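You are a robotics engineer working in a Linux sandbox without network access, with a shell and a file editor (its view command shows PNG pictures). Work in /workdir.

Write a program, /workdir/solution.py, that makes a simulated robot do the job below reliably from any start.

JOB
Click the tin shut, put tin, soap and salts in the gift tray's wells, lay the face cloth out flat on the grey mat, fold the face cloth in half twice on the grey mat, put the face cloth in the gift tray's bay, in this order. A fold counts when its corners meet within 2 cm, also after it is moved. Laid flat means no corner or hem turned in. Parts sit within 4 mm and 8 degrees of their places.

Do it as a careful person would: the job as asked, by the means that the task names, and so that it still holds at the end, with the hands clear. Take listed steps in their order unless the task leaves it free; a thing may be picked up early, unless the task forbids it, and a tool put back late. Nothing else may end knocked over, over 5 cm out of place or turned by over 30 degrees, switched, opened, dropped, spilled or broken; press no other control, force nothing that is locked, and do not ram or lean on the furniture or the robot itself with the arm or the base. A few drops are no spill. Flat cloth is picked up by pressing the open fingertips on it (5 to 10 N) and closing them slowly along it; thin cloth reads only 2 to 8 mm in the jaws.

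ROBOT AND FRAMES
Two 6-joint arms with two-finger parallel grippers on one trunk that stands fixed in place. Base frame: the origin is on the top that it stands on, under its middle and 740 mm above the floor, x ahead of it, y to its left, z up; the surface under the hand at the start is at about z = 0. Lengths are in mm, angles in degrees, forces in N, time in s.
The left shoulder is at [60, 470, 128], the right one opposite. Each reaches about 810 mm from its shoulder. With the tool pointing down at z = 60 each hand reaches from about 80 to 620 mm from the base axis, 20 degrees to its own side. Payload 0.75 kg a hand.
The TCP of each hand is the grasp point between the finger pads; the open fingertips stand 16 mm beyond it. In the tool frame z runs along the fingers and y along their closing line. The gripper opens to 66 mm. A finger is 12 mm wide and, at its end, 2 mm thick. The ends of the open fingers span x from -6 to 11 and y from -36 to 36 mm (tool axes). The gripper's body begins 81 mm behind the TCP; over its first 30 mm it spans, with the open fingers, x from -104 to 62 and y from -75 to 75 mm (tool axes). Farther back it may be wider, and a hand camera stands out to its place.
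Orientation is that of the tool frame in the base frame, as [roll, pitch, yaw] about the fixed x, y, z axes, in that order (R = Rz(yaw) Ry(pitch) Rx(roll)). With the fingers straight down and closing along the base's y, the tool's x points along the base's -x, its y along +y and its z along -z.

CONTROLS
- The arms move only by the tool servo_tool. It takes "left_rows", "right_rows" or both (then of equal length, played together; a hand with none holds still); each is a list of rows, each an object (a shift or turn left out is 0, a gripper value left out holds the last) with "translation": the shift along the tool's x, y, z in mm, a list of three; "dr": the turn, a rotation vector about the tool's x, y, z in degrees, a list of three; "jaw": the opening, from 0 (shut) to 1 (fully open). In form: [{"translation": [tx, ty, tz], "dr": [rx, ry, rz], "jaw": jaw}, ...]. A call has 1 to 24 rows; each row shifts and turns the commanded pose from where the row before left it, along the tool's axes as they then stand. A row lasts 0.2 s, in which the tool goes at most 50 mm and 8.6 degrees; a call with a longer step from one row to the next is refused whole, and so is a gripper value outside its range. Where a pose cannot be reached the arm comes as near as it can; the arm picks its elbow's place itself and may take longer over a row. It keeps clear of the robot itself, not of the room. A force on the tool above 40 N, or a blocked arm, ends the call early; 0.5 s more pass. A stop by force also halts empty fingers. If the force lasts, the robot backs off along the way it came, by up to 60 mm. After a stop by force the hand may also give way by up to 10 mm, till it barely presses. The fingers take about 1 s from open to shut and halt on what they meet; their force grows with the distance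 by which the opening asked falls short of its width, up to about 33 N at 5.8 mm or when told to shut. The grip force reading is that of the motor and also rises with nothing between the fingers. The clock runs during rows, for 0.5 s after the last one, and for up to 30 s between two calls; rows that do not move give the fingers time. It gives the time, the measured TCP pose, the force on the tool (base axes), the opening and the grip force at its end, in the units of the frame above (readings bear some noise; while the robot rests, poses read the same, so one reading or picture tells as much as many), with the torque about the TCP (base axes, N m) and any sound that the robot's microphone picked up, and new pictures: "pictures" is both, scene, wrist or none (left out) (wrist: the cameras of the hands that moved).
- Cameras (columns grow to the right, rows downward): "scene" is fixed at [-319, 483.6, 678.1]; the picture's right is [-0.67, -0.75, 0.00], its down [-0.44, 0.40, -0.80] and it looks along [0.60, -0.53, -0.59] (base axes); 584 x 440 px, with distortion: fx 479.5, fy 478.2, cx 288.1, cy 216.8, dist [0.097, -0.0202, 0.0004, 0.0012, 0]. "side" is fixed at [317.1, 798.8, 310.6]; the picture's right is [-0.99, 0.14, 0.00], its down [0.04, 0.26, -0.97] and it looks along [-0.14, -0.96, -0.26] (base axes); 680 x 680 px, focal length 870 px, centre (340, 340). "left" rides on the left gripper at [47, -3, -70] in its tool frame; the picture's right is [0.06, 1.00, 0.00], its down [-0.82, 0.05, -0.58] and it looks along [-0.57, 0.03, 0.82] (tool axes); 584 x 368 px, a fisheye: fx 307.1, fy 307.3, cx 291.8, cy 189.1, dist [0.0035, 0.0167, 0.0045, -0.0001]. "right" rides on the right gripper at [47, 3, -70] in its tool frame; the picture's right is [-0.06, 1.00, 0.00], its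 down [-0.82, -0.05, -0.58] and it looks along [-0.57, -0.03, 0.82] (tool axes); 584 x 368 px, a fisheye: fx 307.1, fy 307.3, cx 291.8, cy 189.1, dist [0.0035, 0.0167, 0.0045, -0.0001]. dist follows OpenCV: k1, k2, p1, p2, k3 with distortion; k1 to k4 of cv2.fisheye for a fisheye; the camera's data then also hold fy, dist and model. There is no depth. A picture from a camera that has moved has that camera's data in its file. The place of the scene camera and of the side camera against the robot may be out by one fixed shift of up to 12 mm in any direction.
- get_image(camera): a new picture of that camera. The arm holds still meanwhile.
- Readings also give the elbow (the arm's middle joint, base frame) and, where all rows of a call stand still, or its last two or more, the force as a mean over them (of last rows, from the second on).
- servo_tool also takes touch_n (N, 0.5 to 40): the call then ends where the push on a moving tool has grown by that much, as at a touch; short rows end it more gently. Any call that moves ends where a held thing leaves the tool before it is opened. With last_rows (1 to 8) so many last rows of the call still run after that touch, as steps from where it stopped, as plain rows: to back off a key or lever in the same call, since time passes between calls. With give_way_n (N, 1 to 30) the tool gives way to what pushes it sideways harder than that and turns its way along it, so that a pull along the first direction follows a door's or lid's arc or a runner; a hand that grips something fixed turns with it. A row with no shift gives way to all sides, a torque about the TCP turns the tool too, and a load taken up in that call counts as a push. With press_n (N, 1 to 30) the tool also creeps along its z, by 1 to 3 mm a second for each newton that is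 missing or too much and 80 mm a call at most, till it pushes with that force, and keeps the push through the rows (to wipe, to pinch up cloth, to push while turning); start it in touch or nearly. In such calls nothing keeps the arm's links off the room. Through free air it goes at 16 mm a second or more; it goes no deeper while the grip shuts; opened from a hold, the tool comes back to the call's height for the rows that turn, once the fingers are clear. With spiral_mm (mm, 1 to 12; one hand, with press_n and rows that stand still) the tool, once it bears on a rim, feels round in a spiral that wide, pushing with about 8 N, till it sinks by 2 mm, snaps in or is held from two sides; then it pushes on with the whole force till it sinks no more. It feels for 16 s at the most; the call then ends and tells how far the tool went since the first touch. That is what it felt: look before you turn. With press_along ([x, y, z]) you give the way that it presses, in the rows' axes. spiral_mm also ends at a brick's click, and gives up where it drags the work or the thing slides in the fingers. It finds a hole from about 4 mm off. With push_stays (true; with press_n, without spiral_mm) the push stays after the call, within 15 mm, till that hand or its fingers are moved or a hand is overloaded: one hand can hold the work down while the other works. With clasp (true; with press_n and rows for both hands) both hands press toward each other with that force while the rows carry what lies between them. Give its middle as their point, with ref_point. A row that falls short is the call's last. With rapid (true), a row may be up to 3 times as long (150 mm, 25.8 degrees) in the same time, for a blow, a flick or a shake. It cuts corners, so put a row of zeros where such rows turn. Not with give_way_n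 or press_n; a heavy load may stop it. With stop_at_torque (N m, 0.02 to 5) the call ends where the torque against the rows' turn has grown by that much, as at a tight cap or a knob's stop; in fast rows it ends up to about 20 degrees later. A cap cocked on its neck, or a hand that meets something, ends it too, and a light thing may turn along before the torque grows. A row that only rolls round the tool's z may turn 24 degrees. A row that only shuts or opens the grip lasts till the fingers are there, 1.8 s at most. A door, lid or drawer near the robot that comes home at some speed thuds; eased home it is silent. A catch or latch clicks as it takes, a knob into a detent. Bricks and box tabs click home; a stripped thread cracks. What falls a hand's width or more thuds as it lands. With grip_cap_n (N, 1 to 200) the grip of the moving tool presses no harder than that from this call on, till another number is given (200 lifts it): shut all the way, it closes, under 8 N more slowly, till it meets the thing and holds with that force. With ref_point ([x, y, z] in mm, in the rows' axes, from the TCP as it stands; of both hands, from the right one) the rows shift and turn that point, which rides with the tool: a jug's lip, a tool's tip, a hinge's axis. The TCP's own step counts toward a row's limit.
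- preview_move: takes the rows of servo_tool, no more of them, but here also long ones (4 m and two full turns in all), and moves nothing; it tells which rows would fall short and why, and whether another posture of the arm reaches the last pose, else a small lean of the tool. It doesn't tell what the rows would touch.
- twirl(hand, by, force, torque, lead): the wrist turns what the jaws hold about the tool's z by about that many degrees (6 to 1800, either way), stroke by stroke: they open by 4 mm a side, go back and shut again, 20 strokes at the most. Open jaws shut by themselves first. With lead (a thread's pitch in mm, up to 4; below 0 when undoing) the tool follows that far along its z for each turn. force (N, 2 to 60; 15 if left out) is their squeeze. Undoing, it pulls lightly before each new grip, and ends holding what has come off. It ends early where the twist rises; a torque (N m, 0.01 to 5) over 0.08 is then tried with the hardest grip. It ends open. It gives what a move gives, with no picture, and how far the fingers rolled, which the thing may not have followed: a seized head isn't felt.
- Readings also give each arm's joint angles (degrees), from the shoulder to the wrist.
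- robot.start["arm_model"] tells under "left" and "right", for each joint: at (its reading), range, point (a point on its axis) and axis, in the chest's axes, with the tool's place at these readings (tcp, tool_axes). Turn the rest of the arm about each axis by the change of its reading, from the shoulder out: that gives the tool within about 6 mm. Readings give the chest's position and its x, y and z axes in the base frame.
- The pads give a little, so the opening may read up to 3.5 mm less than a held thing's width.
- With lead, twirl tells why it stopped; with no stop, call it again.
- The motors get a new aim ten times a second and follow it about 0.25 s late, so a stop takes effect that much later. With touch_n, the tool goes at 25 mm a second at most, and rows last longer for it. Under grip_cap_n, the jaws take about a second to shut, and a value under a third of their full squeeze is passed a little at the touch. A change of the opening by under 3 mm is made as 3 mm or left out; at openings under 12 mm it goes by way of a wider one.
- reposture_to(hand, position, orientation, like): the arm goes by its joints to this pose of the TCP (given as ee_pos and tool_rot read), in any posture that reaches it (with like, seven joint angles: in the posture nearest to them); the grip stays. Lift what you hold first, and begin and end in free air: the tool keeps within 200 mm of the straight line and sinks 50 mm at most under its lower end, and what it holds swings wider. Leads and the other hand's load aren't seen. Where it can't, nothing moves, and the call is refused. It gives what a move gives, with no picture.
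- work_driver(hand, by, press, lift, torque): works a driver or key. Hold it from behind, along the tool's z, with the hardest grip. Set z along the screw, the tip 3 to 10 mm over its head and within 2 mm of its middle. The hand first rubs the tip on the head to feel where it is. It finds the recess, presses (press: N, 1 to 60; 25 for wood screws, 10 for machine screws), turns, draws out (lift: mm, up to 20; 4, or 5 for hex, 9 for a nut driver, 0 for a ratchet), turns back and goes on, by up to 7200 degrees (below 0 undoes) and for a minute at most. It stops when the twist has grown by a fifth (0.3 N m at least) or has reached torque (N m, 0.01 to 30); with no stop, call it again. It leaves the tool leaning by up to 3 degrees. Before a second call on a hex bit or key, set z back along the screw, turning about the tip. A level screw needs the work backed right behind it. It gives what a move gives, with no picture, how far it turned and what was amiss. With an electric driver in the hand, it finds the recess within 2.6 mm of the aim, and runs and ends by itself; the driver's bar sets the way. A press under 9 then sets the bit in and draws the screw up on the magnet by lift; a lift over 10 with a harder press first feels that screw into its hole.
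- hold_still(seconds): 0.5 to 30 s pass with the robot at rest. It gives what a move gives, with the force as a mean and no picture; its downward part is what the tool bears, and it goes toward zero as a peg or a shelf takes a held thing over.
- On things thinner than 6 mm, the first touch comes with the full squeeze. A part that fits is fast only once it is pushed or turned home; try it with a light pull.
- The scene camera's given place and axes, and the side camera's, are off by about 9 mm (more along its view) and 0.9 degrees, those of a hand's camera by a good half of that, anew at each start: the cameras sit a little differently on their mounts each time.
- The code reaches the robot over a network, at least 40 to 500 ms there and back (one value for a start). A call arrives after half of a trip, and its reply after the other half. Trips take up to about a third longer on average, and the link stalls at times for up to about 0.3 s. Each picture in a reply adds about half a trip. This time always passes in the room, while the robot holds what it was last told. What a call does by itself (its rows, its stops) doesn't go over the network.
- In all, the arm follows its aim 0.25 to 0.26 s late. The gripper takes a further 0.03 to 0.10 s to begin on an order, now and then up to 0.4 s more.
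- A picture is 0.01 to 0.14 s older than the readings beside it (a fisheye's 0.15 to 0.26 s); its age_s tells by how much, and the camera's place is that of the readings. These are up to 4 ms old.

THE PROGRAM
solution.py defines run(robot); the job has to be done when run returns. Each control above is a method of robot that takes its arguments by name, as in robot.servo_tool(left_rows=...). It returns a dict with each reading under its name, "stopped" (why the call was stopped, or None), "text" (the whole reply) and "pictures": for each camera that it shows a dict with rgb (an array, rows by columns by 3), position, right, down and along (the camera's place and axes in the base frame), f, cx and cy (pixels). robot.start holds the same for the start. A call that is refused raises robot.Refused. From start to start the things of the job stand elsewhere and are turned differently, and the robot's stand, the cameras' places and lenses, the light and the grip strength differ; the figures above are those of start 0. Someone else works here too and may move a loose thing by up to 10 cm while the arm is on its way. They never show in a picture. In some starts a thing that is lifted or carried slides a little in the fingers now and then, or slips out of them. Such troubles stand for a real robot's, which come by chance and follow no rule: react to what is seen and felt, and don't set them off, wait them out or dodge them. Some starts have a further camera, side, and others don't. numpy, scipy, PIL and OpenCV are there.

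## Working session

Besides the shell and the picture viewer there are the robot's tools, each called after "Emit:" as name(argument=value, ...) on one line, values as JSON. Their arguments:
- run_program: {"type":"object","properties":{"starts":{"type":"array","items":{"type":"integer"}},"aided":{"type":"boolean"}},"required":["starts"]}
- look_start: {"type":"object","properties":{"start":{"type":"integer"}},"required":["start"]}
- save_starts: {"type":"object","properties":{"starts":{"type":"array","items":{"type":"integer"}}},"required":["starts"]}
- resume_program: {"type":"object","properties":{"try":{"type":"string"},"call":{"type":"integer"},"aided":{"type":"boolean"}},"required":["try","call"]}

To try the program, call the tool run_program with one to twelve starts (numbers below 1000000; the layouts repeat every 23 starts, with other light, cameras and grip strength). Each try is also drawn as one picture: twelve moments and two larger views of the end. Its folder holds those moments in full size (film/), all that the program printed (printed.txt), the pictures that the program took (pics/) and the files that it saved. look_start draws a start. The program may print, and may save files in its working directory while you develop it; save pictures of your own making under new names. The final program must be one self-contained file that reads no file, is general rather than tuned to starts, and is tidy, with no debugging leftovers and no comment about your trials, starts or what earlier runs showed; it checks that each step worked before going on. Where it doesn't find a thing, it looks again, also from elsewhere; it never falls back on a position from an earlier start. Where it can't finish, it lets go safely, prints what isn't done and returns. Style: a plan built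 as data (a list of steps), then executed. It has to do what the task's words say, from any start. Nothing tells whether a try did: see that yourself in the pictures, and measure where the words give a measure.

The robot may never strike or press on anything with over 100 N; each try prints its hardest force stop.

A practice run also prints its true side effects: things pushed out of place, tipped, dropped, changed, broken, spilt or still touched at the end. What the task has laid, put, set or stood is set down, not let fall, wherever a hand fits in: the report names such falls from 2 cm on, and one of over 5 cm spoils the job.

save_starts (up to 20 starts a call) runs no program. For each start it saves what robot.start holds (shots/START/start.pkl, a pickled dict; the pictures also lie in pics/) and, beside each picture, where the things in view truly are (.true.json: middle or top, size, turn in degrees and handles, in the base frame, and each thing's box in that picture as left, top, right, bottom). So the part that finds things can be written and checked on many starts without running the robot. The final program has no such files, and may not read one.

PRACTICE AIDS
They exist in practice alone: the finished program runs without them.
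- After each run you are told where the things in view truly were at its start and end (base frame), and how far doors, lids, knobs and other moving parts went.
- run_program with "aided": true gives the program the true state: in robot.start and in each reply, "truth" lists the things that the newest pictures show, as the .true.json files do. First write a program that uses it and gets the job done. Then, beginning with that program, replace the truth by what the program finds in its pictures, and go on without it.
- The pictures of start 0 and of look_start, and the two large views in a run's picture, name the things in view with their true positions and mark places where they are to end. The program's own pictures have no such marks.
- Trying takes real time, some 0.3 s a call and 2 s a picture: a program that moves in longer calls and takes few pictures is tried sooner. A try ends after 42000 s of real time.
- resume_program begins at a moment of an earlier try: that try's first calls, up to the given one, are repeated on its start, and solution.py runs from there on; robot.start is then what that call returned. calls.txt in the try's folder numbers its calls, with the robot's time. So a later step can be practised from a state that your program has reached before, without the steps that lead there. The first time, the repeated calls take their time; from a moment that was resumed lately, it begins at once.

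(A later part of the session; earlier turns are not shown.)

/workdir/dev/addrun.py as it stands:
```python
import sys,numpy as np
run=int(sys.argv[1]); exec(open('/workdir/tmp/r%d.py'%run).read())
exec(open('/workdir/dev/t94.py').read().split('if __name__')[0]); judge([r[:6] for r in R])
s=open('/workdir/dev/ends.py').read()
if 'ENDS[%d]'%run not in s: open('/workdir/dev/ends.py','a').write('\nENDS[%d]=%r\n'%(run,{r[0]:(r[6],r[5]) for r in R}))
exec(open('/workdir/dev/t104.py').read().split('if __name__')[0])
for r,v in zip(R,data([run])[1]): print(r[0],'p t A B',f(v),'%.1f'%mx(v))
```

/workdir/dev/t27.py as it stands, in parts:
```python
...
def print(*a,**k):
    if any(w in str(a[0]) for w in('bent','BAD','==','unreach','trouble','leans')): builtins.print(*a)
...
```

Emit:
run_program(starts=[700,701,702,703,704,705,706,707,708,709,710,711])

```text
start 700: the program ran to its end; ended at 433 s after 169 calls; force stops 0; side effects: none; picture: runs/085_start700/film.png
truly, at the start (base frame, mm): scrub tin middle [221.0, 225.0, 23.0], turned -8.0 degrees; soap bar middle [304.0, 118.0, 20.0], turned -16.0 degrees; bath salt tube middle [320.0, 213.0, 37.0], turned -8.0 degrees; tin lid middle [209.0, 129.0, 12.0], turned -8.0 degrees; face cloth middle [302.0, -391.0, 21.0], its own corners [[282.0, -464.0, 8.0], [356.0, -397.0, 3.0], [315.0, -250.0, 3.0], [216.0, -455.0, 5.0]], 33% lying open; grey mat top [185.0, -110.0, 0.0], turned 90.0 degrees; gift tray's bay top [263.0, 166.0, 6.0], turned -8.0 degrees; gift tray middle [269.0, 206.0, 12.0], turned -8.0 degrees
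truly, at the end (base frame, mm): scrub tin middle [218.0, 321.0, 29.0], turned -10.0 degrees; soap bar middle [292.0, 311.0, 28.0], turned -8.0 degrees; bath salt tube middle [359.0, 300.0, 37.0], turned -9.0 degrees; tin lid middle [218.0, 321.0, 44.0], turned -9.0 degrees; face cloth middle [257.0, 167.0, 19.0], its own corners [[213.0, 239.0, 31.0], [211.0, 251.0, 24.0], [213.0, 252.0, 17.0], [204.0, 241.0, 13.0]], 26% lying open; grey mat top [185.0, -110.0, 0.0], turned 90.0 degrees; gift tray's bay top [263.0, 166.0, 6.0], turned -8.0 degrees; gift tray middle [269.0, 206.0, 12.0], turned -8.0 degrees; cotton bud pot middle [675.0, -380.0, 48.0], turned -75.0 degrees

start 701: the program ran to its end; ended at 436 s after 154 calls; force stops 0; side effects: none; picture: runs/085_start701/film.png
truly, at the start (base frame, mm): scrub tin middle [231.0, 211.0, 23.0], turned -39.0 degrees; soap bar middle [249.0, 76.0, 20.0], turned -47.0 degrees; bath salt tube middle [311.0, 150.0, 37.0], turned -39.0 degrees; tin lid middle [172.0, 134.0, 12.0], turned -39.0 degrees; face cloth middle [285.0, -480.0, 23.0], its own corners [[284.0, -554.0, 6.0], [335.0, -471.0, 3.0], [251.0, -342.0, 3.0], [225.0, -563.0, 4.0]], 31% lying open; grey mat top [185.0, -210.0, 0.0], turned 90.0 degrees; gift tray's bay top [237.0, 138.0, 6.0], turned -39.0 degrees; gift tray middle [263.0, 170.0, 12.0], turned -39.0 degrees; cotton bud pot middle [675.0, -480.0, 48.0], turned -75.0 degrees; jar candle middle [665.0, -600.0, 45.0], turned -100.0 degrees
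truly, at the end (base frame, mm): scrub tin middle [276.0, 295.0, 29.0], turned -41.0 degrees; soap bar middle [334.0, 249.0, 28.0], turned -38.0 degrees; bath salt tube middle [388.0, 206.0, 37.0], turned -37.0 degrees; tin lid middle [276.0, 295.0, 44.0], turned -39.0 degrees; face cloth middle [234.0, 135.0, 21.0], its own corners [[232.0, 222.0, 38.0], [240.0, 231.0, 22.0], [246.0, 227.0, 14.0], [235.0, 221.0, 13.0]], 25% lying open; grey mat top [185.0, -210.0, 0.0], turned 90.0 degrees; gift tray's bay top [237.0, 138.0, 6.0], turned -39.0 degrees; gift tray middle [263.0, 170.0, 12.0], turned -39.0 degrees

start 702: the program ran to its end; ended at 412 s after 168 calls; force stops 0; side effects: none; picture: runs/085_start702/film.png
truly, at the start (base frame, mm): scrub tin middle [222.0, 262.0, 23.0], turned -76.0 degrees; soap bar middle [156.0, 144.0, 20.0], turned -84.0 degrees; bath salt tube middle [249.0, 166.0, 37.0], turned -76.0 degrees; tin lid middle [129.0, 236.0, 12.0], turned -76.0 degrees; face cloth middle [309.0, -542.0, 23.0], its own corners [[299.0, -617.0, 5.0], [358.0, -537.0, 3.0], [291.0, -402.0, 3.0], [230.0, -619.0, 4.0]], 32% lying open; grey mat top [185.0, -210.0, 0.0], turned 90.0 degrees; gift tray's bay top [183.0, 201.0, 6.0], turned -76.0 degrees; gift tray middle [223.0, 211.0, 12.0], turned -76.0 degrees; cotton bud pot middle [675.0, -480.0, 48.0], turned -75.0 degrees; jar candle middle [665.0, -600.0, 45.0], turned -100.0 degrees
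truly, at the end (base frame, mm): scrub tin middle [308.0, 304.0, 29.0], turned -82.0 degrees; soap bar middle [328.0, 232.0, 28.0], turned -75.0 degrees; bath salt tube middle [344.0, 165.0, 37.0], turned -75.0 degrees; tin lid middle [308.0, 304.0, 44.0], turned -75.0 degrees; face cloth middle [185.0, 197.0, 21.0], its own corners [[117.0, 253.0, 26.0], [116.0, 265.0, 13.0], [122.0, 257.0, 9.0], [133.0, 256.0, 9.0]], 25% lying open; grey mat top [185.0, -210.0, 0.0], turned 90.0 degrees; gift tray's bay top [183.0, 201.0, 6.0], turned -75.0 degrees; gift tray middle [223.0, 211.0, 12.0], turned -75.0 degrees; cotton bud pot middle [675.0, -480.0, 48.0], turned -75.0 degrees

start 703: the program ran to its end; ended at 406 s after 153 calls; force stops 0; side effects: none; picture: runs/085_start703/film.png
truly, at the start (base frame, mm): scrub tin middle [195.0, 181.0, 23.0], turned 40.0 degrees; soap bar middle [330.0, 170.0, 20.0], turned 32.0 degrees; bath salt tube middle [271.0, 246.0, 37.0], turned 40.0 degrees; tin lid middle [258.0, 107.0, 12.0], turned 40.0 degrees; face cloth middle [306.0, -482.0, 23.0], its own corners [[293.0, -555.0, 7.0], [358.0, -481.0, 3.0], [296.0, -343.0, 3.0], [228.0, -554.0, 4.0]], 32% lying open; grey mat top [185.0, -210.0, 0.0], turned 90.0 degrees; gift tray's bay top [267.0, 171.0, 6.0], turned 40.0 degrees; gift tray middle [241.0, 203.0, 12.0], turned 40.0 degrees
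truly, at the end (base frame, mm): scrub tin middle [122.0, 242.0, 29.0], turned 37.0 degrees; soap bar middle [179.0, 288.0, 28.0], turned 40.0 degrees; bath salt tube middle [232.0, 333.0, 37.0], turned 38.0 degrees; tin lid middle [122.0, 242.0, 44.0], turned 39.0 degrees; face cloth middle [275.0, 160.0, 19.0], its own corners [[210.0, 193.0, 32.0], [179.0, 191.0, 22.0], [182.0, 187.0, 13.0], [189.0, 183.0, 9.0]], 26% lying open; grey mat top [185.0, -210.0, 0.0], turned 90.0 degrees; gift tray's bay top [267.0, 171.0, 6.0], turned 40.0 degrees; gift tray middle [241.0, 203.0, 12.0], turned 40.0 degrees; cotton bud pot middle [675.0, -480.0, 48.0], turned -75.0 degrees

start 704: the program ran to its end; ended at 555 s after 198 calls; force stops 0; side effects: none; picture: runs/085_start704/film.png
truly, at the start (base frame, mm): scrub tin middle [348.0, 163.0, 23.0], turned 146.0 degrees; soap bar middle [319.0, 296.0, 20.0], turned 138.0 degrees; bath salt tube middle [264.0, 217.0, 37.0], turned 146.0 degrees; tin lid middle [400.0, 245.0, 12.0], turned 146.0 degrees; face cloth middle [315.0, -392.0, 22.0], its own corners [[303.0, -464.0, 8.0], [368.0, -389.0, 3.0], [295.0, -252.0, 3.0], [242.0, -471.0, 4.0]], 33% lying open; grey mat top [185.0, -110.0, 0.0], turned 90.0 degrees; gift tray's bay top [336.0, 235.0, 6.0], turned 146.0 degrees; gift tray middle [313.0, 201.0, 12.0], turned 146.0 degrees
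truly, at the end (base frame, mm): scrub tin middle [312.0, 74.0, 29.0], turned 145.0 degrees; soap bar middle [249.0, 118.0, 28.0], turned 146.0 degrees; bath salt tube middle [192.0, 153.0, 37.0], turned 145.0 degrees; tin lid middle [312.0, 74.0, 44.0], turned 150.0 degrees; face cloth middle [339.0, 227.0, 21.0], its own corners [[331.0, 313.0, 29.0], [323.0, 320.0, 18.0], [341.0, 321.0, 15.0], [330.0, 316.0, 10.0]], 26% lying open; grey mat top [185.0, -110.0, 0.0], turned 90.0 degrees; gift tray's bay top [336.0, 234.0, 6.0], turned 146.0 degrees; gift tray middle [314.0, 200.0, 12.0], turned 146.0 degrees; cotton bud pot middle [675.0, -380.0, 48.0], turned -75.0 degrees; jar candle middle [665.0, -500.0, 45.0], turned -100.0 degrees

start 705: the program ran to its end; ended at 513 s after 193 calls; force stops 0; side effects: none; picture: runs/085_start705/film.png
truly, at the start (base frame, mm): scrub tin middle [225.0, 52.0, 23.0], turned 45.0 degrees; soap bar middle [361.0, 55.0, 20.0], turned 37.0 degrees; bath salt tube middle [295.0, 124.0, 37.0], turned 45.0 degrees; tin lid middle [295.0, -15.0, 12.0], turned 45.0 degrees; face cloth middle [323.0, -411.0, 21.0], its own corners [[309.0, -487.0, 7.0], [379.0, -418.0, 3.0], [335.0, -269.0, 3.0], [246.0, -479.0, 4.0]], 34% lying open; grey mat top [185.0, -110.0, 0.0], turned 90.0 degrees; gift tray's bay top [298.0, 50.0, 6.0], turned 45.0 degrees; gift tray middle [269.0, 79.0, 12.0], turned 45.0 degrees
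truly, at the end (base frame, mm): scrub tin middle [151.0, 117.0, 29.0], turned 35.0 degrees; soap bar middle [208.0, 167.0, 28.0], turned 42.0 degrees; bath salt tube middle [257.0, 214.0, 37.0], turned 35.0 degrees; tin lid middle [151.0, 117.0, 44.0], turned 37.0 degrees; face cloth middle [313.0, 44.0, 21.0], its own corners [[225.0, 53.0, 29.0], [220.0, 48.0, 14.0], [224.0, 66.0, 15.0], [226.0, 48.0, 11.0]], 26% lying open; grey mat top [185.0, -110.0, 0.0], turned 90.0 degrees; gift tray's bay top [300.0, 54.0, 6.0], turned 42.0 degrees; gift tray middle [273.0, 84.0, 12.0], turned 42.0 degrees; cotton bud pot middle [675.0, -380.0, 48.0], turned -75.0 degrees; jar candle middle [665.0, -500.0, 45.0], turned -100.0 degrees

start 706: the program ran to its end; ended at 415 s after 164 calls; force stops 0; side effects: none; picture: runs/085_start706/film.png
truly, at the start (base frame, mm): scrub tin middle [281.0, 268.0, 23.0], turned -102.0 degrees; soap bar middle [169.0, 190.0, 20.0], turned -110.0 degrees; bath salt tube middle [263.0, 169.0, 37.0], turned -102.0 degrees; tin lid middle [185.0, 285.0, 12.0], turned -102.0 degrees; face cloth middle [328.0, -442.0, 23.0], its own corners [[316.0, -513.0, 3.0], [379.0, -440.0, 3.0], [316.0, -302.0, 3.0], [243.0, -512.0, 4.0]], 32% lying open; grey mat top [185.0, -110.0, 0.0], turned 90.0 degrees; gift tray's bay top [219.0, 229.0, 6.0], turned -102.0 degrees; gift tray middle [259.0, 221.0, 12.0], turned -102.0 degrees; cotton bud pot middle [675.0, -380.0, 48.0], turned -75.0 degrees
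truly, at the end (base frame, mm): scrub tin middle [377.0, 265.0, 29.0], turned -102.0 degrees; soap bar middle [361.0, 192.0, 28.0], turned -102.0 degrees; bath salt tube middle [347.0, 125.0, 37.0], turned -98.0 degrees; tin lid middle [377.0, 265.0, 44.0], turned -101.0 degrees; face cloth middle [210.0, 228.0, 19.0], its own corners [[175.0, 304.0, 32.0], [178.0, 320.0, 22.0], [173.0, 314.0, 15.0], [169.0, 306.0, 10.0]], 25% lying open; grey mat top [185.0, -110.0, 0.0], turned 90.0 degrees; gift tray's bay top [219.0, 229.0, 6.0], turned -102.0 degrees; gift tray middle [259.0, 221.0, 12.0], turned -102.0 degrees

start 707: the program ran to its end; ended at 535 s after 184 calls; force stops 0; side effects: none; picture: runs/085_start707/film.png
truly, at the start (base frame, mm): scrub tin middle [308.0, 34.0, 23.0], turned 135.0 degrees; soap bar middle [306.0, 170.0, 20.0], turned 127.0 degrees; bath salt tube middle [236.0, 104.0, 37.0], turned 135.0 degrees; tin lid middle [375.0, 104.0, 12.0], turned 135.0 degrees; face cloth middle [287.0, -554.0, 23.0], its own corners [[284.0, -629.0, 5.0], [332.0, -543.0, 3.0], [251.0, -418.0, 3.0], [218.0, -635.0, 4.0]], 31% lying open; grey mat top [185.0, -210.0, 0.0], turned 90.0 degrees; gift tray's bay top [310.0, 107.0, 6.0], turned 135.0 degrees; gift tray middle [281.0, 78.0, 12.0], turned 135.0 degrees; cotton bud pot middle [675.0, -480.0, 48.0], turned -75.0 degrees; jar candle middle [665.0, -600.0, 45.0], turned -100.0 degrees
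truly, at the end (base frame, mm): scrub tin middle [255.0, -50.0, 29.0], turned 135.0 degrees; soap bar middle [201.0, 2.0, 28.0], turned 136.0 degrees; bath salt tube middle [151.0, 51.0, 37.0], turned 135.0 degrees; tin lid middle [255.0, -50.0, 44.0], turned 136.0 degrees; face cloth middle [310.0, 91.0, 21.0], its own corners [[329.0, 171.0, 32.0], [334.0, 186.0, 20.0], [336.0, 181.0, 12.0], [328.0, 176.0, 9.0]], 26% lying open; grey mat top [185.0, -210.0, 0.0], turned 90.0 degrees; gift tray's bay top [309.0, 102.0, 6.0], turned 135.0 degrees; gift tray middle [281.0, 72.0, 12.0], turned 135.0 degrees

start 708: the program ran to its end; ended at 438 s after 169 calls; force stops 0; side effects: none; picture: runs/085_start708/film.png
truly, at the start (base frame, mm): scrub tin middle [299.0, 141.0, 23.0], turned 91.0 degrees; soap bar middle [391.0, 241.0, 20.0], turned 83.0 degrees; bath salt tube middle [295.0, 241.0, 37.0], turned 91.0 degrees; tin lid middle [396.0, 145.0, 12.0], turned 91.0 degrees; face cloth middle [273.0, -495.0, 21.0], its own corners [[248.0, -567.0, 7.0], [328.0, -507.0, 3.0], [301.0, -355.0, 3.0], [182.0, -551.0, 6.0]], 34% lying open; grey mat top [185.0, -160.0, 0.0], turned 90.0 degrees; gift tray's bay top [351.0, 192.0, 6.0], turned 91.0 degrees; gift tray middle [310.0, 191.0, 12.0], turned 91.0 degrees; cotton bud pot middle [675.0, -430.0, 48.0], turned -75.0 degrees; jar candle middle [665.0, -550.0, 45.0], turned -100.0 degrees
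truly, at the end (base frame, mm): scrub tin middle [207.0, 121.0, 29.0], turned 88.0 degrees; soap bar middle [205.0, 194.0, 28.0], turned 92.0 degrees; bath salt tube middle [202.0, 264.0, 37.0], turned 94.0 degrees; tin lid middle [207.0, 121.0, 44.0], turned 91.0 degrees; face cloth middle [343.0, 180.0, 19.0], its own corners [[291.0, 249.0, 34.0], [287.0, 258.0, 16.0], [299.0, 257.0, 11.0], [286.0, 247.0, 12.0]], 26% lying open; grey mat top [185.0, -160.0, 0.0], turned 90.0 degrees; gift tray's bay top [351.0, 192.0, 6.0], turned 91.0 degrees; gift tray middle [310.0, 191.0, 12.0], turned 91.0 degrees; cotton bud pot middle [675.0, -430.0, 48.0], turned -75.0 degrees

start 709: the program ran to its end; ended at 529 s after 176 calls; force stops 0; side effects: none; picture: runs/085_start709/film.png
truly, at the start (base frame, mm): scrub tin middle [145.0, 180.0, 23.0], turned 111.0 degrees; soap bar middle [197.0, 306.0, 20.0], turned 103.0 degrees; bath salt tube middle [107.0, 272.0, 37.0], turned 111.0 degrees; tin lid middle [235.0, 217.0, 12.0], turned 111.0 degrees; face cloth middle [306.0, -510.0, 22.0], its own corners [[280.0, -579.0, 7.0], [360.0, -519.0, 3.0], [319.0, -368.0, 3.0], [214.0, -569.0, 4.0]], 33% lying open; grey mat top [135.0, -160.0, 0.0], turned 90.0 degrees; gift tray's bay top [176.0, 246.0, 6.0], turned 111.0 degrees; gift tray middle [138.0, 231.0, 12.0], turned 111.0 degrees; cotton bud pot middle [625.0, -430.0, 48.0], turned -75.0 degrees
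truly, at the end (base frame, mm): scrub tin middle [63.0, 130.0, 29.0], turned 108.0 degrees; soap bar middle [36.0, 199.0, 28.0], turned 111.0 degrees; bath salt tube middle [13.0, 263.0, 37.0], turned 111.0 degrees; tin lid middle [63.0, 130.0, 44.0], turned 111.0 degrees; face cloth middle [178.0, 235.0, 19.0], its own corners [[111.0, 284.0, 42.0], [96.0, 288.0, 34.0], [107.0, 292.0, 25.0], [105.0, 273.0, 9.0]], 26% lying open; grey mat top [135.0, -160.0, 0.0], turned 90.0 degrees; gift tray's bay top [176.0, 246.0, 6.0], turned 111.0 degrees; gift tray middle [138.0, 231.0, 12.0], turned 111.0 degrees; cotton bud pot middle [625.0, -430.0, 48.0], turned -75.0 degrees

start 710: the program ran to its end; ended at 753 s after 262 calls; force stops 0; side effects: none; picture: runs/085_start710/film.png
truly, at the start (base frame, mm): scrub tin middle [237.0, 86.0, 23.0], turned 91.0 degrees; soap bar middle [329.0, 185.0, 20.0], turned 83.0 degrees; bath salt tube middle [233.0, 186.0, 37.0], turned 91.0 degrees; tin lid middle [334.0, 89.0, 12.0], turned 91.0 degrees; face cloth middle [276.0, -354.0, 21.0], its own corners [[263.0, -429.0, 5.0], [332.0, -355.0, 3.0], [277.0, -213.0, 3.0], [189.0, -424.0, 4.0]], 34% lying open; grey mat top [185.0, -60.0, 0.0], turned 90.0 degrees; gift tray's bay top [289.0, 137.0, 6.0], turned 91.0 degrees; gift tray middle [248.0, 136.0, 12.0], turned 91.0 degrees; cotton bud pot middle [675.0, -330.0, 48.0], turned -75.0 degrees; jar candle middle [665.0, -450.0, 45.0], turned -100.0 degrees
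truly, at the end (base frame, mm): scrub tin middle [140.0, 62.0, 29.0], turned 91.0 degrees; soap bar middle [139.0, 137.0, 28.0], turned 91.0 degrees; bath salt tube middle [138.0, 206.0, 37.0], turned 94.0 degrees; tin lid middle [140.0, 62.0, 44.0], turned 93.0 degrees; face cloth middle [285.0, 123.0, 20.0], its own corners [[227.0, 188.0, 32.0], [216.0, 190.0, 19.0], [233.0, 199.0, 18.0], [218.0, 186.0, 13.0]], 25% lying open; grey mat top [185.0, -60.0, 0.0], turned 90.0 degrees; gift tray's bay top [286.0, 131.0, 6.0], turned 91.0 degrees; gift tray middle [245.0, 130.0, 12.0], turned 91.0 degrees; jar candle middle [665.0, -450.0, 45.0], turned -100.0 degrees

start 711: the program ran to its end; ended at 500 s after 186 calls; force stops 0; side effects: none; picture: runs/085_start711/film.png
truly, at the start (base frame, mm): scrub tin middle [278.0, 207.0, 23.0], turned -171.0 degrees; soap bar middle [167.0, 285.0, 20.0], turned -179.0 degrees; bath salt tube middle [180.0, 190.0, 37.0], turned -171.0 degrees; tin lid middle [261.0, 302.0, 12.0], turned -171.0 degrees; face cloth middle [271.0, -425.0, 22.0], its own corners [[253.0, -497.0, 7.0], [325.0, -427.0, 3.0], [278.0, -285.0, 3.0], [186.0, -492.0, 5.0]], 33% lying open; grey mat top [135.0, -160.0, 0.0], turned 90.0 degrees; gift tray's bay top [221.0, 252.0, 6.0], turned -171.0 degrees; gift tray middle [227.0, 211.0, 12.0], turned -171.0 degrees; cotton bud pot middle [625.0, -430.0, 48.0], turned -75.0 degrees
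truly, at the end (base frame, mm): scrub tin middle [309.0, 116.0, 29.0], turned -174.0 degrees; soap bar middle [236.0, 107.0, 28.0], turned -171.0 degrees; bath salt tube middle [168.0, 95.0, 37.0], turned -171.0 degrees; tin lid middle [309.0, 116.0, 44.0], turned -171.0 degrees; face cloth middle [222.0, 247.0, 20.0], its own corners [[159.0, 303.0, 29.0], [143.0, 307.0, 19.0], [157.0, 314.0, 16.0], [156.0, 303.0, 10.0]], 26% lying open; grey mat top [135.0, -160.0, 0.0], turned 90.0 degrees; gift tray's bay top [221.0, 252.0, 6.0], turned -171.0 degrees; gift tray middle [227.0, 211.0, 12.0], turned -171.0 degrees; cotton bud pot middle [625.0, -430.0, 48.0], turned -75.0 degrees; jar candle middle [615.0, -550.0, 45.0], turned -100.0 degrees
```

```bash
cd /workdir && cat > tmp/r85.py <<'E'
R=[
(700,(269,206,-8),(218,321),(292,311,-8),(359,300),[[213,239,31],[211,251,24],[213,252,17],[204,241,13]],(257,167)),
(701,(263,170,-39),(276,295),(334,249,-38),(388,206),[[232,222,38],[240,231,22],[246,227,14],[235,221,13]],(234,135)),
(702,(223,211,-75),(308,304),(328,232,-75),(344,165),[[117,253,26],[116,265,13],[122,257,9],[133,256,9]],(185,197)),
(703,(241,203,40),(122,242),(179,288,40),(232,333),[[210,193,32],[179,191,22],[182,187,13],[189,183,9]],(275,160)),
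(704,(314,200,146),(312,74),(249,118,146),(192,153),[[331,313,29],[323,320,18],[341,321,15],[330,316,10]],(339,227)),
(705,(273,84,42),(151,117),(208,167,42),(257,214),[[225,53,29],[220,48,14],[224,66,15],[226,48,11]],(313,44)),
(706,(259,221,-102),(377,265),(361,192,-102),(347,125),[[175,304,32],[178,320,22],[173,314,15],[169,306,10]],(210,228)),
(707,(281,72,135),(255,-50),(201,2,136),(151,51),[[329,171,32],[334,186,20],[336,181,12],[328,176,9]],(310,91)),
(708,(310,191,91),(207,121),(205,194,92),(202,264),[[291,249,34],[287,258,16],[299,257,11],[286,247,12]],(343,180)),
(709,(138,231,111),(63,130),(36,199,111),(13,263),[[111,284,42],[96,288,34],[107,292,25],[105,273,9]],(178,235)),
(710,(245,130,91),(140,62),(139,137,91),(138,206),[[227,188,32],[216,190,19],[233,199,18],[218,186,13]],(285,123)),
(711,(227,211,-171),(309,116),(236,107,-171),(168,95),[[159,303,29],[143,307,19],[157,314,16],[156,303,10]],(222,247)),
]
E
python3 dev/addrun.py 85; for r in runs/085_start*; do echo "$r: $(cat $r/printed.txt)"; done; cat dev/t94.py
```

```text
700 wells [0.9 1.7 0.4] soap turn 0 | corners planar 14.2 3d 20.2 to mean 7.9 outside bay -24
701 wells [1.7 1.5 1.6] soap turn 1 | corners planar 14.9 3d 28.2 to mean 7.9 outside bay -28
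702 wells [0.8 0.9 1.1] soap turn 0 | corners planar 19.2 3d 23.5 to mean 11.1 outside bay -24
703 wells [1.  1.  0.9] soap turn 0 | corners planar 31.1 3d 34.4 to mean 20.5 outside bay -31
704 wells [1.8 2.  1.6] soap turn 0 | corners planar 18.0 3d 19.3 to mean 10.4 outside bay -29
705 wells [1.6 0.9 1.6] soap turn 0 | corners planar 18.4 3d 19.1 to mean 12.3 outside bay -41
706 wells [0.6 0.3 0.4] soap turn 0 | corners planar 16.6 3d 22.9 to mean 10.0 outside bay -24
707 wells [1.6 0.1 1.3] soap turn 1 | corners planar 15.8 3d 23.6 to mean 8.0 outside bay -26
708 wells [2.2 2.4 1.3] soap turn 1 | corners planar 16.4 3d 25.6 to mean 9.3 outside bay -37
709 wells [0.5 0.8 1.5] soap turn 0 | corners planar 19.1 3d 35.3 to mean 11.3 outside bay -36
710 wells [0.9 1.9 1.9] soap turn 0 | corners planar 19.8 3d 21.1 to mean 12.6 outside bay -34
711 wells [1.1 1.9 0.8] soap turn 0 | corners planar 16.5 3d 19.3 to mean 10.8 outside bay -31
700 p t A B  -1   4 -11   5  13   6 14.2
701 p t A B  -2  -5 -12   1  12   3 14.9
702 p t A B   3 -11 -12   1   1 -11 19.2
703 p t A B   2  11 -12  29   7  -4 31.1
704 p t A B  -7  -5  -0  11  11   5 18.0
705 p t A B  -4  -6   1   7  15  10 18.4
706 p t A B   4   4 -16   3   9   1 16.6
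707 p t A B  -0  -0 -12  10   9  -0 15.8
708 p t A B   1  -4  -8   5  12  11 16.4
709 p t A B   4  -2  -7  14  18   6 19.1
710 p t A B  -4  -4  -1  11  14  14 19.8
711 p t A B  -3  -6  -5  16  11   2 16.5
runs/085_start700: 
runs/085_start701: 
runs/085_start702: 
runs/085_start703: 
runs/085_start704: 
runs/085_start705: 
runs/085_start706: 
runs/085_start707: 
runs/085_start708: 
runs/085_start709: 
runs/085_start710: 
runs/085_start711: 
import numpy as np,sys
# start: tray x y yaw | tin x y | soap x y yaw | salts x y | corners
def judge(rows):
    for s,tray,tin,soap,salts,C in rows:
        a=np.radians(tray[2]); R=np.array([[np.cos(a),-np.sin(a)],[np.sin(a),np.cos(a)]])
        loc=lambda p:(np.array(p,float)[...,:2]-tray[:2])@R
        offs=[np.linalg.norm(loc(p)-w) for p,w in ((tin,(-67,106)),(soap,(7,106)),(salts,(76,106)))]
        C=np.array(C,float); D=np.linalg.norm(C[:,None,:2]-C[None,:,:2],axis=-1); D3=np.linalg.norm(C[:,None]-C[None],axis=-1)
        out=(np.abs(loc(C)-[0,-41])-[104,103]).max()
        print(s,'wells',np.round(offs,1),'soap turn',(soap[2]-tray[2]+90)%180-90,'| corners planar %.1f'%D.max(),'3d %.1f'%D3.max(),'to mean %.1f'%np.linalg.norm(C[:,:2]-C[:,:2].mean(0),axis=1).max(),'outside bay %.0f'%out)
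if __name__=='__main__': judge([
(20,(245,132,90),(138,65),(138,141,90),(140,209),[[236,190,40],[228,202,32],[234,202,24],[228,192,9]]),
(21,(227,211,-171),(309,117),(237,106,-171),(167,95),[[150,296,33],[146,304,18],[157,311,14],[156,300,10]]),
(22,(257,166,-144),(374,120),(312,76,-144),(257,35),[[161,218,30],[146,217,20],[149,215,14],[156,207,9]]),
(322,(278,174,147),(277,49),(215,90,147),(157,126),[[285,288,35],[288,297,19],[294,295,12],[288,288,9]]),
(326,(196,212,-86),(296,288),(302,214,-86),(307,145),[[97,262,42],[91,270,28],[101,273,20],[97,257,19]]),
(306,(253,185,-175),(328,85),(255,79,-175),(186,73),[[197,281,30],[184,288,16],[194,291,12],[197,280,9]]),
(308,(255,218,-136),(378,189),(324,138,-136),(275,90),[[237,330,28],[245,338,20],[244,330,14],[236,328,10]]),
(311,(223,211,-75),(309,303),(326,232,-75),(344,165),[[117,246,30],[103,254,19],[113,256,15],[119,252,9]]),
(312,(241,203,40),(122,243),(180,289,40),(232,333),[[187,184,31],[175,178,19],[182,189,17],[190,184,9]]),
(316,(289,83,137),(267,-40),(212,12,137),(161,58),[[322,184,30],[329,195,21],[331,190,15],[322,187,9]]),
(317,(310,191,91),(206,122),(203,194,91),(202,264),[[296,254,32],[284,260,19],[296,264,17],[281,249,15]]),
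(327,(287,223,105),(202,132),(181,204,105),(166,270),[[258,274,32],[245,279,21],[254,283,16],[250,265,13]]),
])
```

```bash
cd /workdir; tail -62 runs/085_start702/calls.txt | cut -c1-170
```

```text
107 240.7 s servo_tool
108 245.4 s servo_tool
109 249.2 s servo_tool
110 250.7 s servo_tool
111 251.5 s servo_tool
112 256.7 s servo_tool
113 258.1 s servo_tool
114 261.7 s servo_tool
115 266.7 s servo_tool
116 269.3 s servo_tool
117 274.8 s servo_tool
118 279.8 s servo_tool
119 282.5 s servo_tool
120 288.2 s servo_tool
121 289.8 s servo_tool
122 293.2 s servo_tool
123 294.6 s servo_tool
124 295.9 s servo_tool
125 296.8 s servo_tool
126 301.2 s servo_tool
127 302.8 s servo_tool
128 305.8 s servo_tool
129 309.3 s servo_tool
130 310.7 s servo_tool
131 312.3 s servo_tool
132 315.5 s servo_tool
133 319.0 s servo_tool
134 323.8 s servo_tool
135 326.4 s servo_tool
136 328.9 s servo_tool
137 330.3 s servo_tool
138 331.4 s servo_tool
139 332.3 s servo_tool
140 336.7 s servo_tool
141 338.1 s servo_tool
142 341.1 s servo_tool
143 343.9 s servo_tool
144 345.3 s servo_tool
145 346.9 s servo_tool
146 350.1 s servo_tool
147 352.6 s servo_tool
148 354.9 s servo_tool
149 356.9 s servo_tool
150 359.6 s servo_tool
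151 362.2 s servo_tool
152 364.5 s servo_tool
153 370.2 s servo_tool
154 372.2 s servo_tool
155 376.6 s servo_tool
156 377.9 s servo_tool
157 378.7 s servo_tool
158 383.3 s servo_tool
159 386.9 s servo_tool
160 390.1 s servo_tool
161 394.5 s servo_tool
162 396.6 s servo_tool
163 397.8 s servo_tool
164 403.2 s servo_tool
165 404.4 s servo_tool
166 407.1 s servo_tool
167 408.1 s servo_tool
168 412.0 s servo_tool
```

View /workdir/runs/085_start703/film.png

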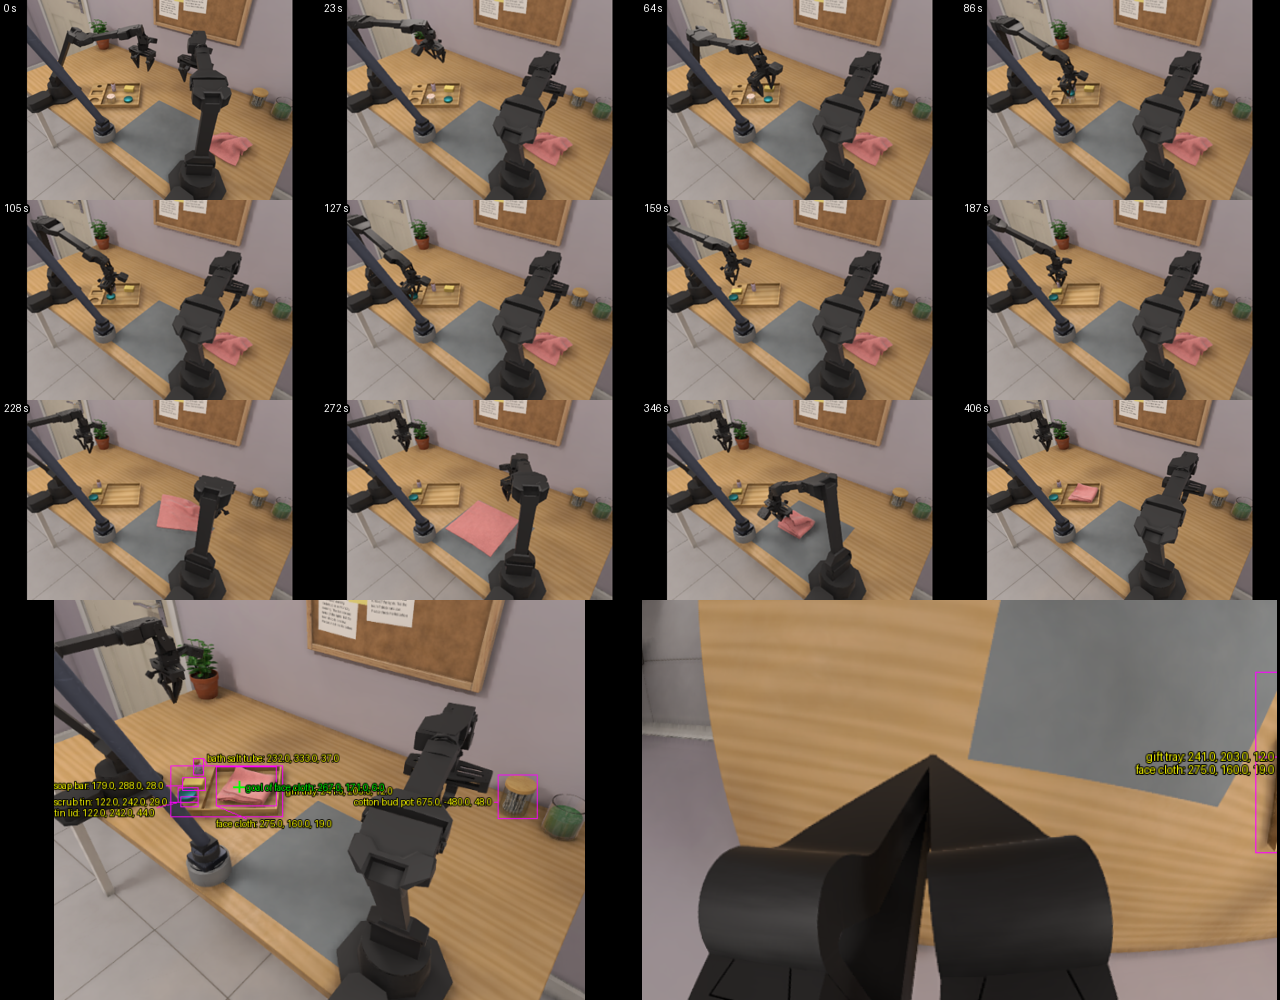

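```bash
cd /workdir && cat > dev/t107.py <<'E'
import sys,glob,os,re
for d in sorted(glob.glob('runs/%03d_start*'%int(sys.argv[1]))):
    P={}
    for f in glob.glob(d+'/pics/*.png'):
        n,c=os.path.basename(f)[:-4].split('_'); P.setdefault(int(n),set()).add(c[0])
    both=[n for n in sorted(P) if P[n]=={'l','r'}]
    print(d, ' '.join('%d%s'%(n,''.join(sorted(P[n]))) for n in sorted(P) if n>=both[-3]-3))
E
python3 dev/t107.py 85
```

```text
runs/085_start700 145lr 150lr 155lr 157r 159r 168r 169r 171r 176r 181r 184r 185r 186r 188l 191l 202l 204l
runs/085_start701 140lr 145lr 150lr 152r 154r 156r 161r 166r 169r 170r 172r 175l 176l 188l 189l
runs/085_start702 153lr 159lr 163lr 166r 167r 169r 175r 179r 183r 184r 185r 186l 189l 201l 202l
runs/085_start703 138lr 144lr 148lr 151r 152r 154r 160r 164r 168r 169r 170r 171l 175l 185l 186l
runs/085_start704 171lr 176lr 181lr 183r 184r 193r 194r 196r 202r 206r 210r 211r 212r 213l 216l 228l 229l 230l 238l
runs/085_start705 156lr 161lr 166lr 168r 170r 172r 173r 181r 182r 185r 186r 189r 195r 199r 203r 204r 205r 206l 209l 221l 222l 223l 231l
runs/085_start706 140lr 145lr 150lr 152r 154r 163r 164r 166r 171r 176r 179r 180r 182r 183l 186l 198l 199l
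runs/085_start707 156lr 161lr 166lr 168r 169r 179r 180r 182r 187r 192r 195r 196r 197r 198l 202l 213l 214l 216l 224l
runs/085_start708 144lr 150lr 154lr 157r 158r 167r 168r 170r 176r 180r 184r 185r 186r 190l 191l 202l 203l
runs/085_start709 160lr 165lr 170lr 172r 173r 176r 177r 180r 186r 190r 194r 195r 196r 197l 200l 212l 213l
runs/085_start710 239r 242lr 247lr 252lr 254r 255r 264r 265r 267r 272r 277r 280r 281r 282r 283l 286l 297l 298l 299l 308l
runs/085_start711 173r 176lr 182lr 186lr 188r 190r 192r 197r 202r 205r 206r 207r 208l 212l 223l 224l
```

```bash
cd /workdir && cat runs/085_start702/pics/185_right.json | tr -d ' \n' | cut -c1-600; echo; head -3 runs/085_start702/calls.txt; grep -v servo_tool runs/085_start702/calls.txt | head; grep -n "^#" runs/084_start617/trace.txt | tail -45 | cut -c1-130; grep -n "^!  \(wiped\|done\|strip\|square\)" runs/084_start617/trace.txt | cut -c1-60; wc -l runs/084_start617/calls.txt
```

```text
{"position":[239.8,-128.7,319.3],"right":[0.4748,-0.8799,-0.0177],"down":[-0.8535,-0.4653,0.2345],"along":[-0.2146,-0.0961,-0.9719],"f":307.1,"cx":291.8,"cy":189.1,"fy":307.3,"dist":[0.0035,0.0167,0.0045,-0.0001],"model":"fisheye","age_s":0.263}

1 2.6 s servo_tool
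2 5.2 s servo_tool
3 8.9 s servo_tool
219:#123 t316.8 w270 L [294.2 -68.3  29.8] F[-5.  9.  1.] g60.1/0 R [ 295.5 -289.7   33.4] F[2. 1. 4.] g60.5/0  
220:#124 t317.6 w271 L [292.4 -71.2  21.8] F[ 1. -0.  3.] g60.1/0 R [ 296.  -290.5   23.9] F[0. 1. 3.] g60.5/0  
221:#125 t322.4 w282 L [288.6 -76.4  19.9] F[-3.  7.  7.] g4.3/29 R [ 292.3 -291.2   18.3] F[-2. -1.  9.] g8.7/20  
224:#126 t324.8 w288 L [386.4 -72.4  20.8] F[-9. 11.  1.] g4.0/29 R [ 389.8 -287.9   25.2] F[-6. -3. -0.] g8.4/19  
227:#127 t327.8 w297 L [298.5 -72.7 105.2] F[  7. -15.   0.] g4.0/29 R [ 300.6 -296.4  118.8] F[ 6.  4. -0.] g8.4/19 ['right', 'le
232:#128 t330.8 w305 L [200.6 -71.6  70.6] F[-0.  2.  1.] g4.0/29 R [ 206.  -284.6   70.1] F[1. 1. 2.] g4.7/8  
233:#129 t332.2 w309 L [197.8 -71.   40. ] F[ 0. -1.  3.] g4.0/29 R [ 200.  -282.9   44.5] F[-2.  1.  4.] g4.7/8  
236:#130 t333.8 w312 L [197.6 -70.7  38.8] F[0. 2. 2.] g40.0/0 R [ 200.  -283.1   44.3] F[0. 0. 3.] g39.7/0  
239:#131 t337.0 w317 L [176.3 -64.1 108.1] F[-3. 11. -2.] g40.0/0 R [ 172.5 -296.9  106.7] F[-3. -3. -2.] g39.7/0 ['right', 'left'
243:#132 t340.5 w319 L [274.8 419.2 234.3] F[ 1. -1. -4.] g40.0/0  
244:#133 t345.4 w322 R [ 234.4 -180.   296.9] F[-1. -6. -4.] g65.7/0 ['right'] 
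245:#134 t348.0 w324 R [ 234.  -179.5  297.3] F[-3. -5. -5.] g0.0/22 ['right'] 
251:#135 t350.5 w325 R [ 189.7 -313.4   75.9] F[-0.  1.  2.] g59.5/0  
252:#136 t351.9 w327 R [ 188.5 -314.3   59.6] F[0. 1. 4.] g59.5/0 ['right'] 
254:#137 t353.0 w327 R [ 187.2 -318.3   39.9] F[-0.  2.  3.] g59.5/0  
255:#138 t353.8 w328 R [ 186.2 -317.8   30. ] F[ 1. -0.  3.] g59.5/0  
256:#139 t358.0 w342 R [ 187.1 -314.7   19.5] F[1. 3. 7.] g7.4/26  
259:#140 t359.4 w349 R [ 187.5 -326.5   32.5] F[ 4.  5. -2.] g6.2/22  
262:#141 t362.4 w360 R [ 192.1 -228.9  123.1] F[-3. -4. -3.] g6.2/22 ['right'] 
266:#142 t365.3 w371 R [ 191.7 -119.7   71.7] F[ -2. -10.   1.] g5.9/22  
267:#143 t366.7 w376 R [ 191.1 -117.9   47. ] F[0. 1. 3.] g5.9/22  
270:#144 t368.3 w380 R [ 191.  -118.1   46.7] F[-1. -0.  4.] g40.0/0  
273:#145 t371.5 w386 R [187.4 -94.7 110.3] F[3. 9. 0.] g40.0/0 ['right'] 
277:#146 t374.0 w388 R [ 164.1 -167.6   49.1] F[1. 1. 3.] g0.0/22  
278:#147 t376.4 w394 R [164.6 -93.3  41.1] F[-1. -7.  0.] g0.0/23  
279:#148 t378.4 w397 R [164.4 -93.8  77.6] F[ 1.  1. -5.] g66.0/0 ['right'] 
283:#149 t381.1 w400 R [ 222.4 -149.   228.1] F[1. 7. 2.] g66.0/0 ['right'] 
284:#150 t383.7 w402 R [ 222.9 -149.6  228. ] F[ 1.  3. -2.] g0.0/21 ['right'] 
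288:#151 t386.4 w404 L [ 50.2 247.9 204.6] F[ 0.  4. -2.] g66.0/0 ['left'] 
290:#152 t392.1 w407 R [ 263.5 -370.7  235.2] F[4. 4. 3.] g0.0/21  
291:#153 t394.1 w409 R [ 272.4 -428.8  235. ] F[-4. -0. -3.] g0.0/21  
292:#154 t398.3 w412 L [ 153.6 -111.2   67.5] F[-1. 14. -0.] g66.0/0 ['left'] 
295:#155 t399.6 w414 L [ 151.4 -112.3   37.4] F[-0. -1.  2.] g66.0/0  
296:#156 t400.5 w416 L [ 151.  -111.7   26.4] F[ 1. -4.  4.] g66.0/0  
297:#157 t404.7 w432 L [ 163.6 -115.4   25.6] F[ 1.  9. 13.] g11.5/27  
300:#158 t408.3 w449 L [114.6 -79.7 204.5] F[ 0. -2. -4.] g9.3/21  
303:#159 t412.4 w471 L [248.4 213.4 241.2] F[ 4. -6.  2.] g9.3/20  
304:#160 t416.8 w495 L [130.8 261.9  39.6] F[ 3. -7.  2.] g9.3/21  
307:#161 t419.0 w505 L [127.3 263.3  37.9] F[-2. -3.  0.] g66.0/0  
308:#162 t420.2 w511 L [127.7 264.3  83.7] F[ 2. -1. -5.] g66.0/0  
311:#163 t425.6 w514 L [179.8 239.  215.7] F[-3.  3. -4.] g66.0/0  
312:#164 t426.8 w516 L [181.7 238.4 223.9] F[ 1. -2. -4.] g66.0/0 ['left'] 
313:#165 t429.4 w518 L [181.8 238.4 226.3] F[-1.  2. -3.] g0.0/22 ['left'] 
318:#166 t430.8 w519 R [ 270.6 -429.8  236.7] F[4. 1. 4.] g0.0/21  
319:#167 t434.6 w521 L [274.6 421.9 233.3] F[-2.  0. -2.] g0.0/23  
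242:!  done 1,-280,3 14,-267,12 -10,6,15 0,-1,5 <0.52 [ 20 2
247:!  strip [284. 138. 285. 142.] 5.1
276:!  done -12,3,25 -7,-10,14 2,0,10 -5,-7,5 <4:14 al[-6 -2
282:!  wiped -12,3,25 -7,-10,14 2,0,10 -5,-7,5 <4:14 al[-6 -
286:!  square [140. 142. 144. 140.] 7.3
317:!  square [140. 138. 134. 137.] 4.3
167 runs/084_start617/calls.txt
```

```bash
cd /workdir && cat > dev/t107.py <<'E'
import sys,glob,numpy as np
for d in sorted(glob.glob('runs/%03d_start*'%int(sys.argv[1]))):
    t=np.array([0]+[float(l.split()[1]) for l in open(d+'/calls.txt')]); D=np.r_[0,np.diff(t)]
    P=[n for n in range(90,len(D)-4) if D[n-1]<1.25 and D[n-2]<1.9 and 3.9<D[n]<5.6 and D[n+1]>1.2]
    print(d,len(D)-1,[(n,D[n-2:n+5].round(1).tolist()) for n in P[-4:]])
E
python3 dev/t107.py 85; printf 'def run(robot):\n    pass\n' > solution.py
```

```text
runs/085_start700 169 [(107, [1.5, 0.8, 5.2, 1.3, 3.6, 5.4, 0.8]), (118, [1.4, 0.8, 4.6, 1.6, 3.1, 3.6, 1.4]), (141, [1.1, 0.8, 4.3, 1.4, 3.0, 3.0, 1.4]), (159, [1.3, 0.8, 4.3, 3.6, 3.2, 4.5, 2.2])]
runs/085_start701 154 [(98, [1.6, 1.0, 5.5, 1.5, 4.2, 5.3, 2.9]), (112, [1.7, 1.0, 5.0, 1.8, 3.3, 3.4, 1.6]), (126, [1.4, 1.0, 4.8, 1.8, 3.3, 3.2, 1.6]), (144, [1.6, 1.0, 5.1, 3.8, 2.9, 4.6, 3.3])]
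runs/085_start702 168 [(112, [1.5, 0.8, 5.2, 1.4, 3.6, 5.0, 2.6]), (126, [1.3, 0.9, 4.4, 1.6, 3.0, 3.5, 1.4]), (140, [1.1, 0.9, 4.4, 1.4, 3.0, 2.8, 1.4]), (158, [1.3, 0.8, 4.6, 3.6, 3.2, 4.4, 2.1])]
runs/085_start703 153 [(98, [1.5, 1.0, 5.0, 1.4, 3.8, 5.1, 2.8]), (126, [1.2, 0.9, 4.1, 1.7, 3.1, 3.1, 1.4]), (144, [1.4, 0.9, 4.1, 3.7, 4.1, 4.5, 2.3])]
runs/085_start704 198 [(104, [1.6, 1.0, 5.4, 1.4, 5.7, 1.6, 3.0]), (113, [1.6, 1.1, 5.4, 1.4, 3.8, 5.6, 1.0]), (138, [1.7, 1.0, 5.4, 1.8, 3.2, 3.4, 1.6]), (179, [1.7, 0.9, 4.4, 3.8, 4.0, 4.6, 2.8])]
runs/085_start705 193 [(116, [1.5, 0.9, 5.4, 1.3, 3.6, 5.5, 0.8]), (156, [1.1, 0.9, 4.2, 1.4, 3.1, 2.9, 1.4]), (174, [1.3, 0.8, 4.2, 3.6, 4.9, 4.4, 2.4])]
runs/085_start706 164 [(113, [1.4, 0.8, 4.8, 1.8, 3.1, 3.0, 1.4]), (136, [1.1, 0.8, 4.0, 1.4, 3.0, 2.9, 1.4]), (154, [1.4, 0.8, 4.0, 3.6, 3.2, 4.4, 2.6])]
runs/085_start707 184 [(147, [1.6, 1.1, 4.1, 1.7, 3.3, 3.4, 1.7]), (165, [1.7, 1.1, 4.3, 3.9, 4.4, 4.7, 2.5])]
runs/085_start708 169 [(107, [1.5, 0.9, 5.2, 1.3, 3.7, 5.4, 0.9]), (159, [1.3, 1.0, 4.3, 3.7, 3.8, 4.6, 2.4])]
runs/085_start709 176 [(166, [1.6, 1.1, 5.2, 3.8, 4.3, 4.7, 2.5])]
runs/085_start710 262 [(118, [1.6, 1.0, 5.4, 1.4, 4.5, 5.6, 1.0]), (136, [1.6, 1.0, 4.4, 1.6, 5.6, 1.8, 3.0]), (202, [1.8, 1.0, 4.5, 1.8, 3.2, 3.4, 1.6]), (243, [1.6, 1.1, 4.3, 3.8, 4.3, 4.7, 2.6])]
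runs/085_start711 186 [(92, [1.5, 0.7, 5.5, 1.3, 5.5, 1.4, 2.6]), (101, [1.7, 0.8, 4.4, 1.3, 3.6, 5.4, 0.8]), (144, [1.4, 0.8, 4.9, 2.4, 3.0, 3.1, 1.4]), (176, [1.3, 0.8, 4.8, 3.7, 4.0, 4.4, 3.1])]
```

Emit:
resume_program(try="085_start702", call=153)

```text
start 702: the program ran to its end; ended at 370 s after 0 calls; force stops 0; side effects: none; picture: runs/086_start702/film.png
truly, at the start (base frame, mm): scrub tin middle [222.0, 262.0, 23.0], turned -76.0 degrees; soap bar middle [156.0, 144.0, 20.0], turned -84.0 degrees; bath salt tube middle [249.0, 166.0, 37.0], turned -76.0 degrees; tin lid middle [129.0, 236.0, 12.0], turned -76.0 degrees; face cloth middle [309.0, -542.0, 23.0], its own corners [[299.0, -617.0, 5.0], [358.0, -537.0, 3.0], [291.0, -402.0, 3.0], [230.0, -619.0, 4.0]], 32% lying open; grey mat top [185.0, -210.0, 0.0], turned 90.0 degrees; gift tray's bay top [183.0, 201.0, 6.0], turned -76.0 degrees; gift tray middle [223.0, 211.0, 12.0], turned -76.0 degrees; cotton bud pot middle [675.0, -480.0, 48.0], turned -75.0 degrees; jar candle middle [665.0, -600.0, 45.0], turned -100.0 degrees
truly, at the end (base frame, mm): scrub tin middle [308.0, 304.0, 29.0], turned -82.0 degrees; soap bar middle [328.0, 232.0, 28.0], turned -75.0 degrees; bath salt tube middle [344.0, 165.0, 37.0], turned -75.0 degrees; tin lid middle [308.0, 304.0, 44.0], turned -75.0 degrees; face cloth middle [212.0, -142.0, 12.0], its own corners [[150.0, -85.0, 21.0], [147.0, -69.0, 18.0], [148.0, -77.0, 9.0], [143.0, -78.0, 4.0]], 27% lying open; grey mat top [185.0, -210.0, 0.0], turned 90.0 degrees; gift tray's bay top [183.0, 201.0, 6.0], turned -75.0 degrees; gift tray middle [223.0, 211.0, 12.0], turned -75.0 degrees
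```

Emit:
resume_program(try="085_start704", call=174)

```text
start 704: the program ran to its end; ended at 486 s after 0 calls; force stops 0; side effects: none; picture: runs/087_start704/film.png
truly, at the start (base frame, mm): scrub tin middle [348.0, 163.0, 23.0], turned 146.0 degrees; soap bar middle [319.0, 296.0, 20.0], turned 138.0 degrees; bath salt tube middle [264.0, 217.0, 37.0], turned 146.0 degrees; tin lid middle [400.0, 245.0, 12.0], turned 146.0 degrees; face cloth middle [315.0, -392.0, 22.0], its own corners [[303.0, -464.0, 8.0], [368.0, -389.0, 3.0], [295.0, -252.0, 3.0], [242.0, -471.0, 4.0]], 33% lying open; grey mat top [185.0, -110.0, 0.0], turned 90.0 degrees; gift tray's bay top [336.0, 235.0, 6.0], turned 146.0 degrees; gift tray middle [313.0, 201.0, 12.0], turned 146.0 degrees
truly, at the end (base frame, mm): scrub tin middle [315.0, 113.0, 29.0], turned 147.0 degrees; soap bar middle [252.0, 154.0, 28.0], turned 147.0 degrees; bath salt tube middle [194.0, 192.0, 37.0], turned 147.0 degrees; tin lid middle [315.0, 113.0, 44.0], turned 151.0 degrees; face cloth middle [213.0, -153.0, 13.0], its own corners [[151.0, -95.0, 22.0], [142.0, -91.0, 14.0], [153.0, -80.0, 10.0], [144.0, -88.0, 5.0]], 27% lying open; grey mat top [185.0, -110.0, 0.0], turned 90.0 degrees; gift tray's bay top [338.0, 275.0, 6.0], turned 147.0 degrees; gift tray middle [315.0, 241.0, 12.0], turned 147.0 degrees; cotton bud pot middle [675.0, -380.0, 48.0], turned -75.0 degrees
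```

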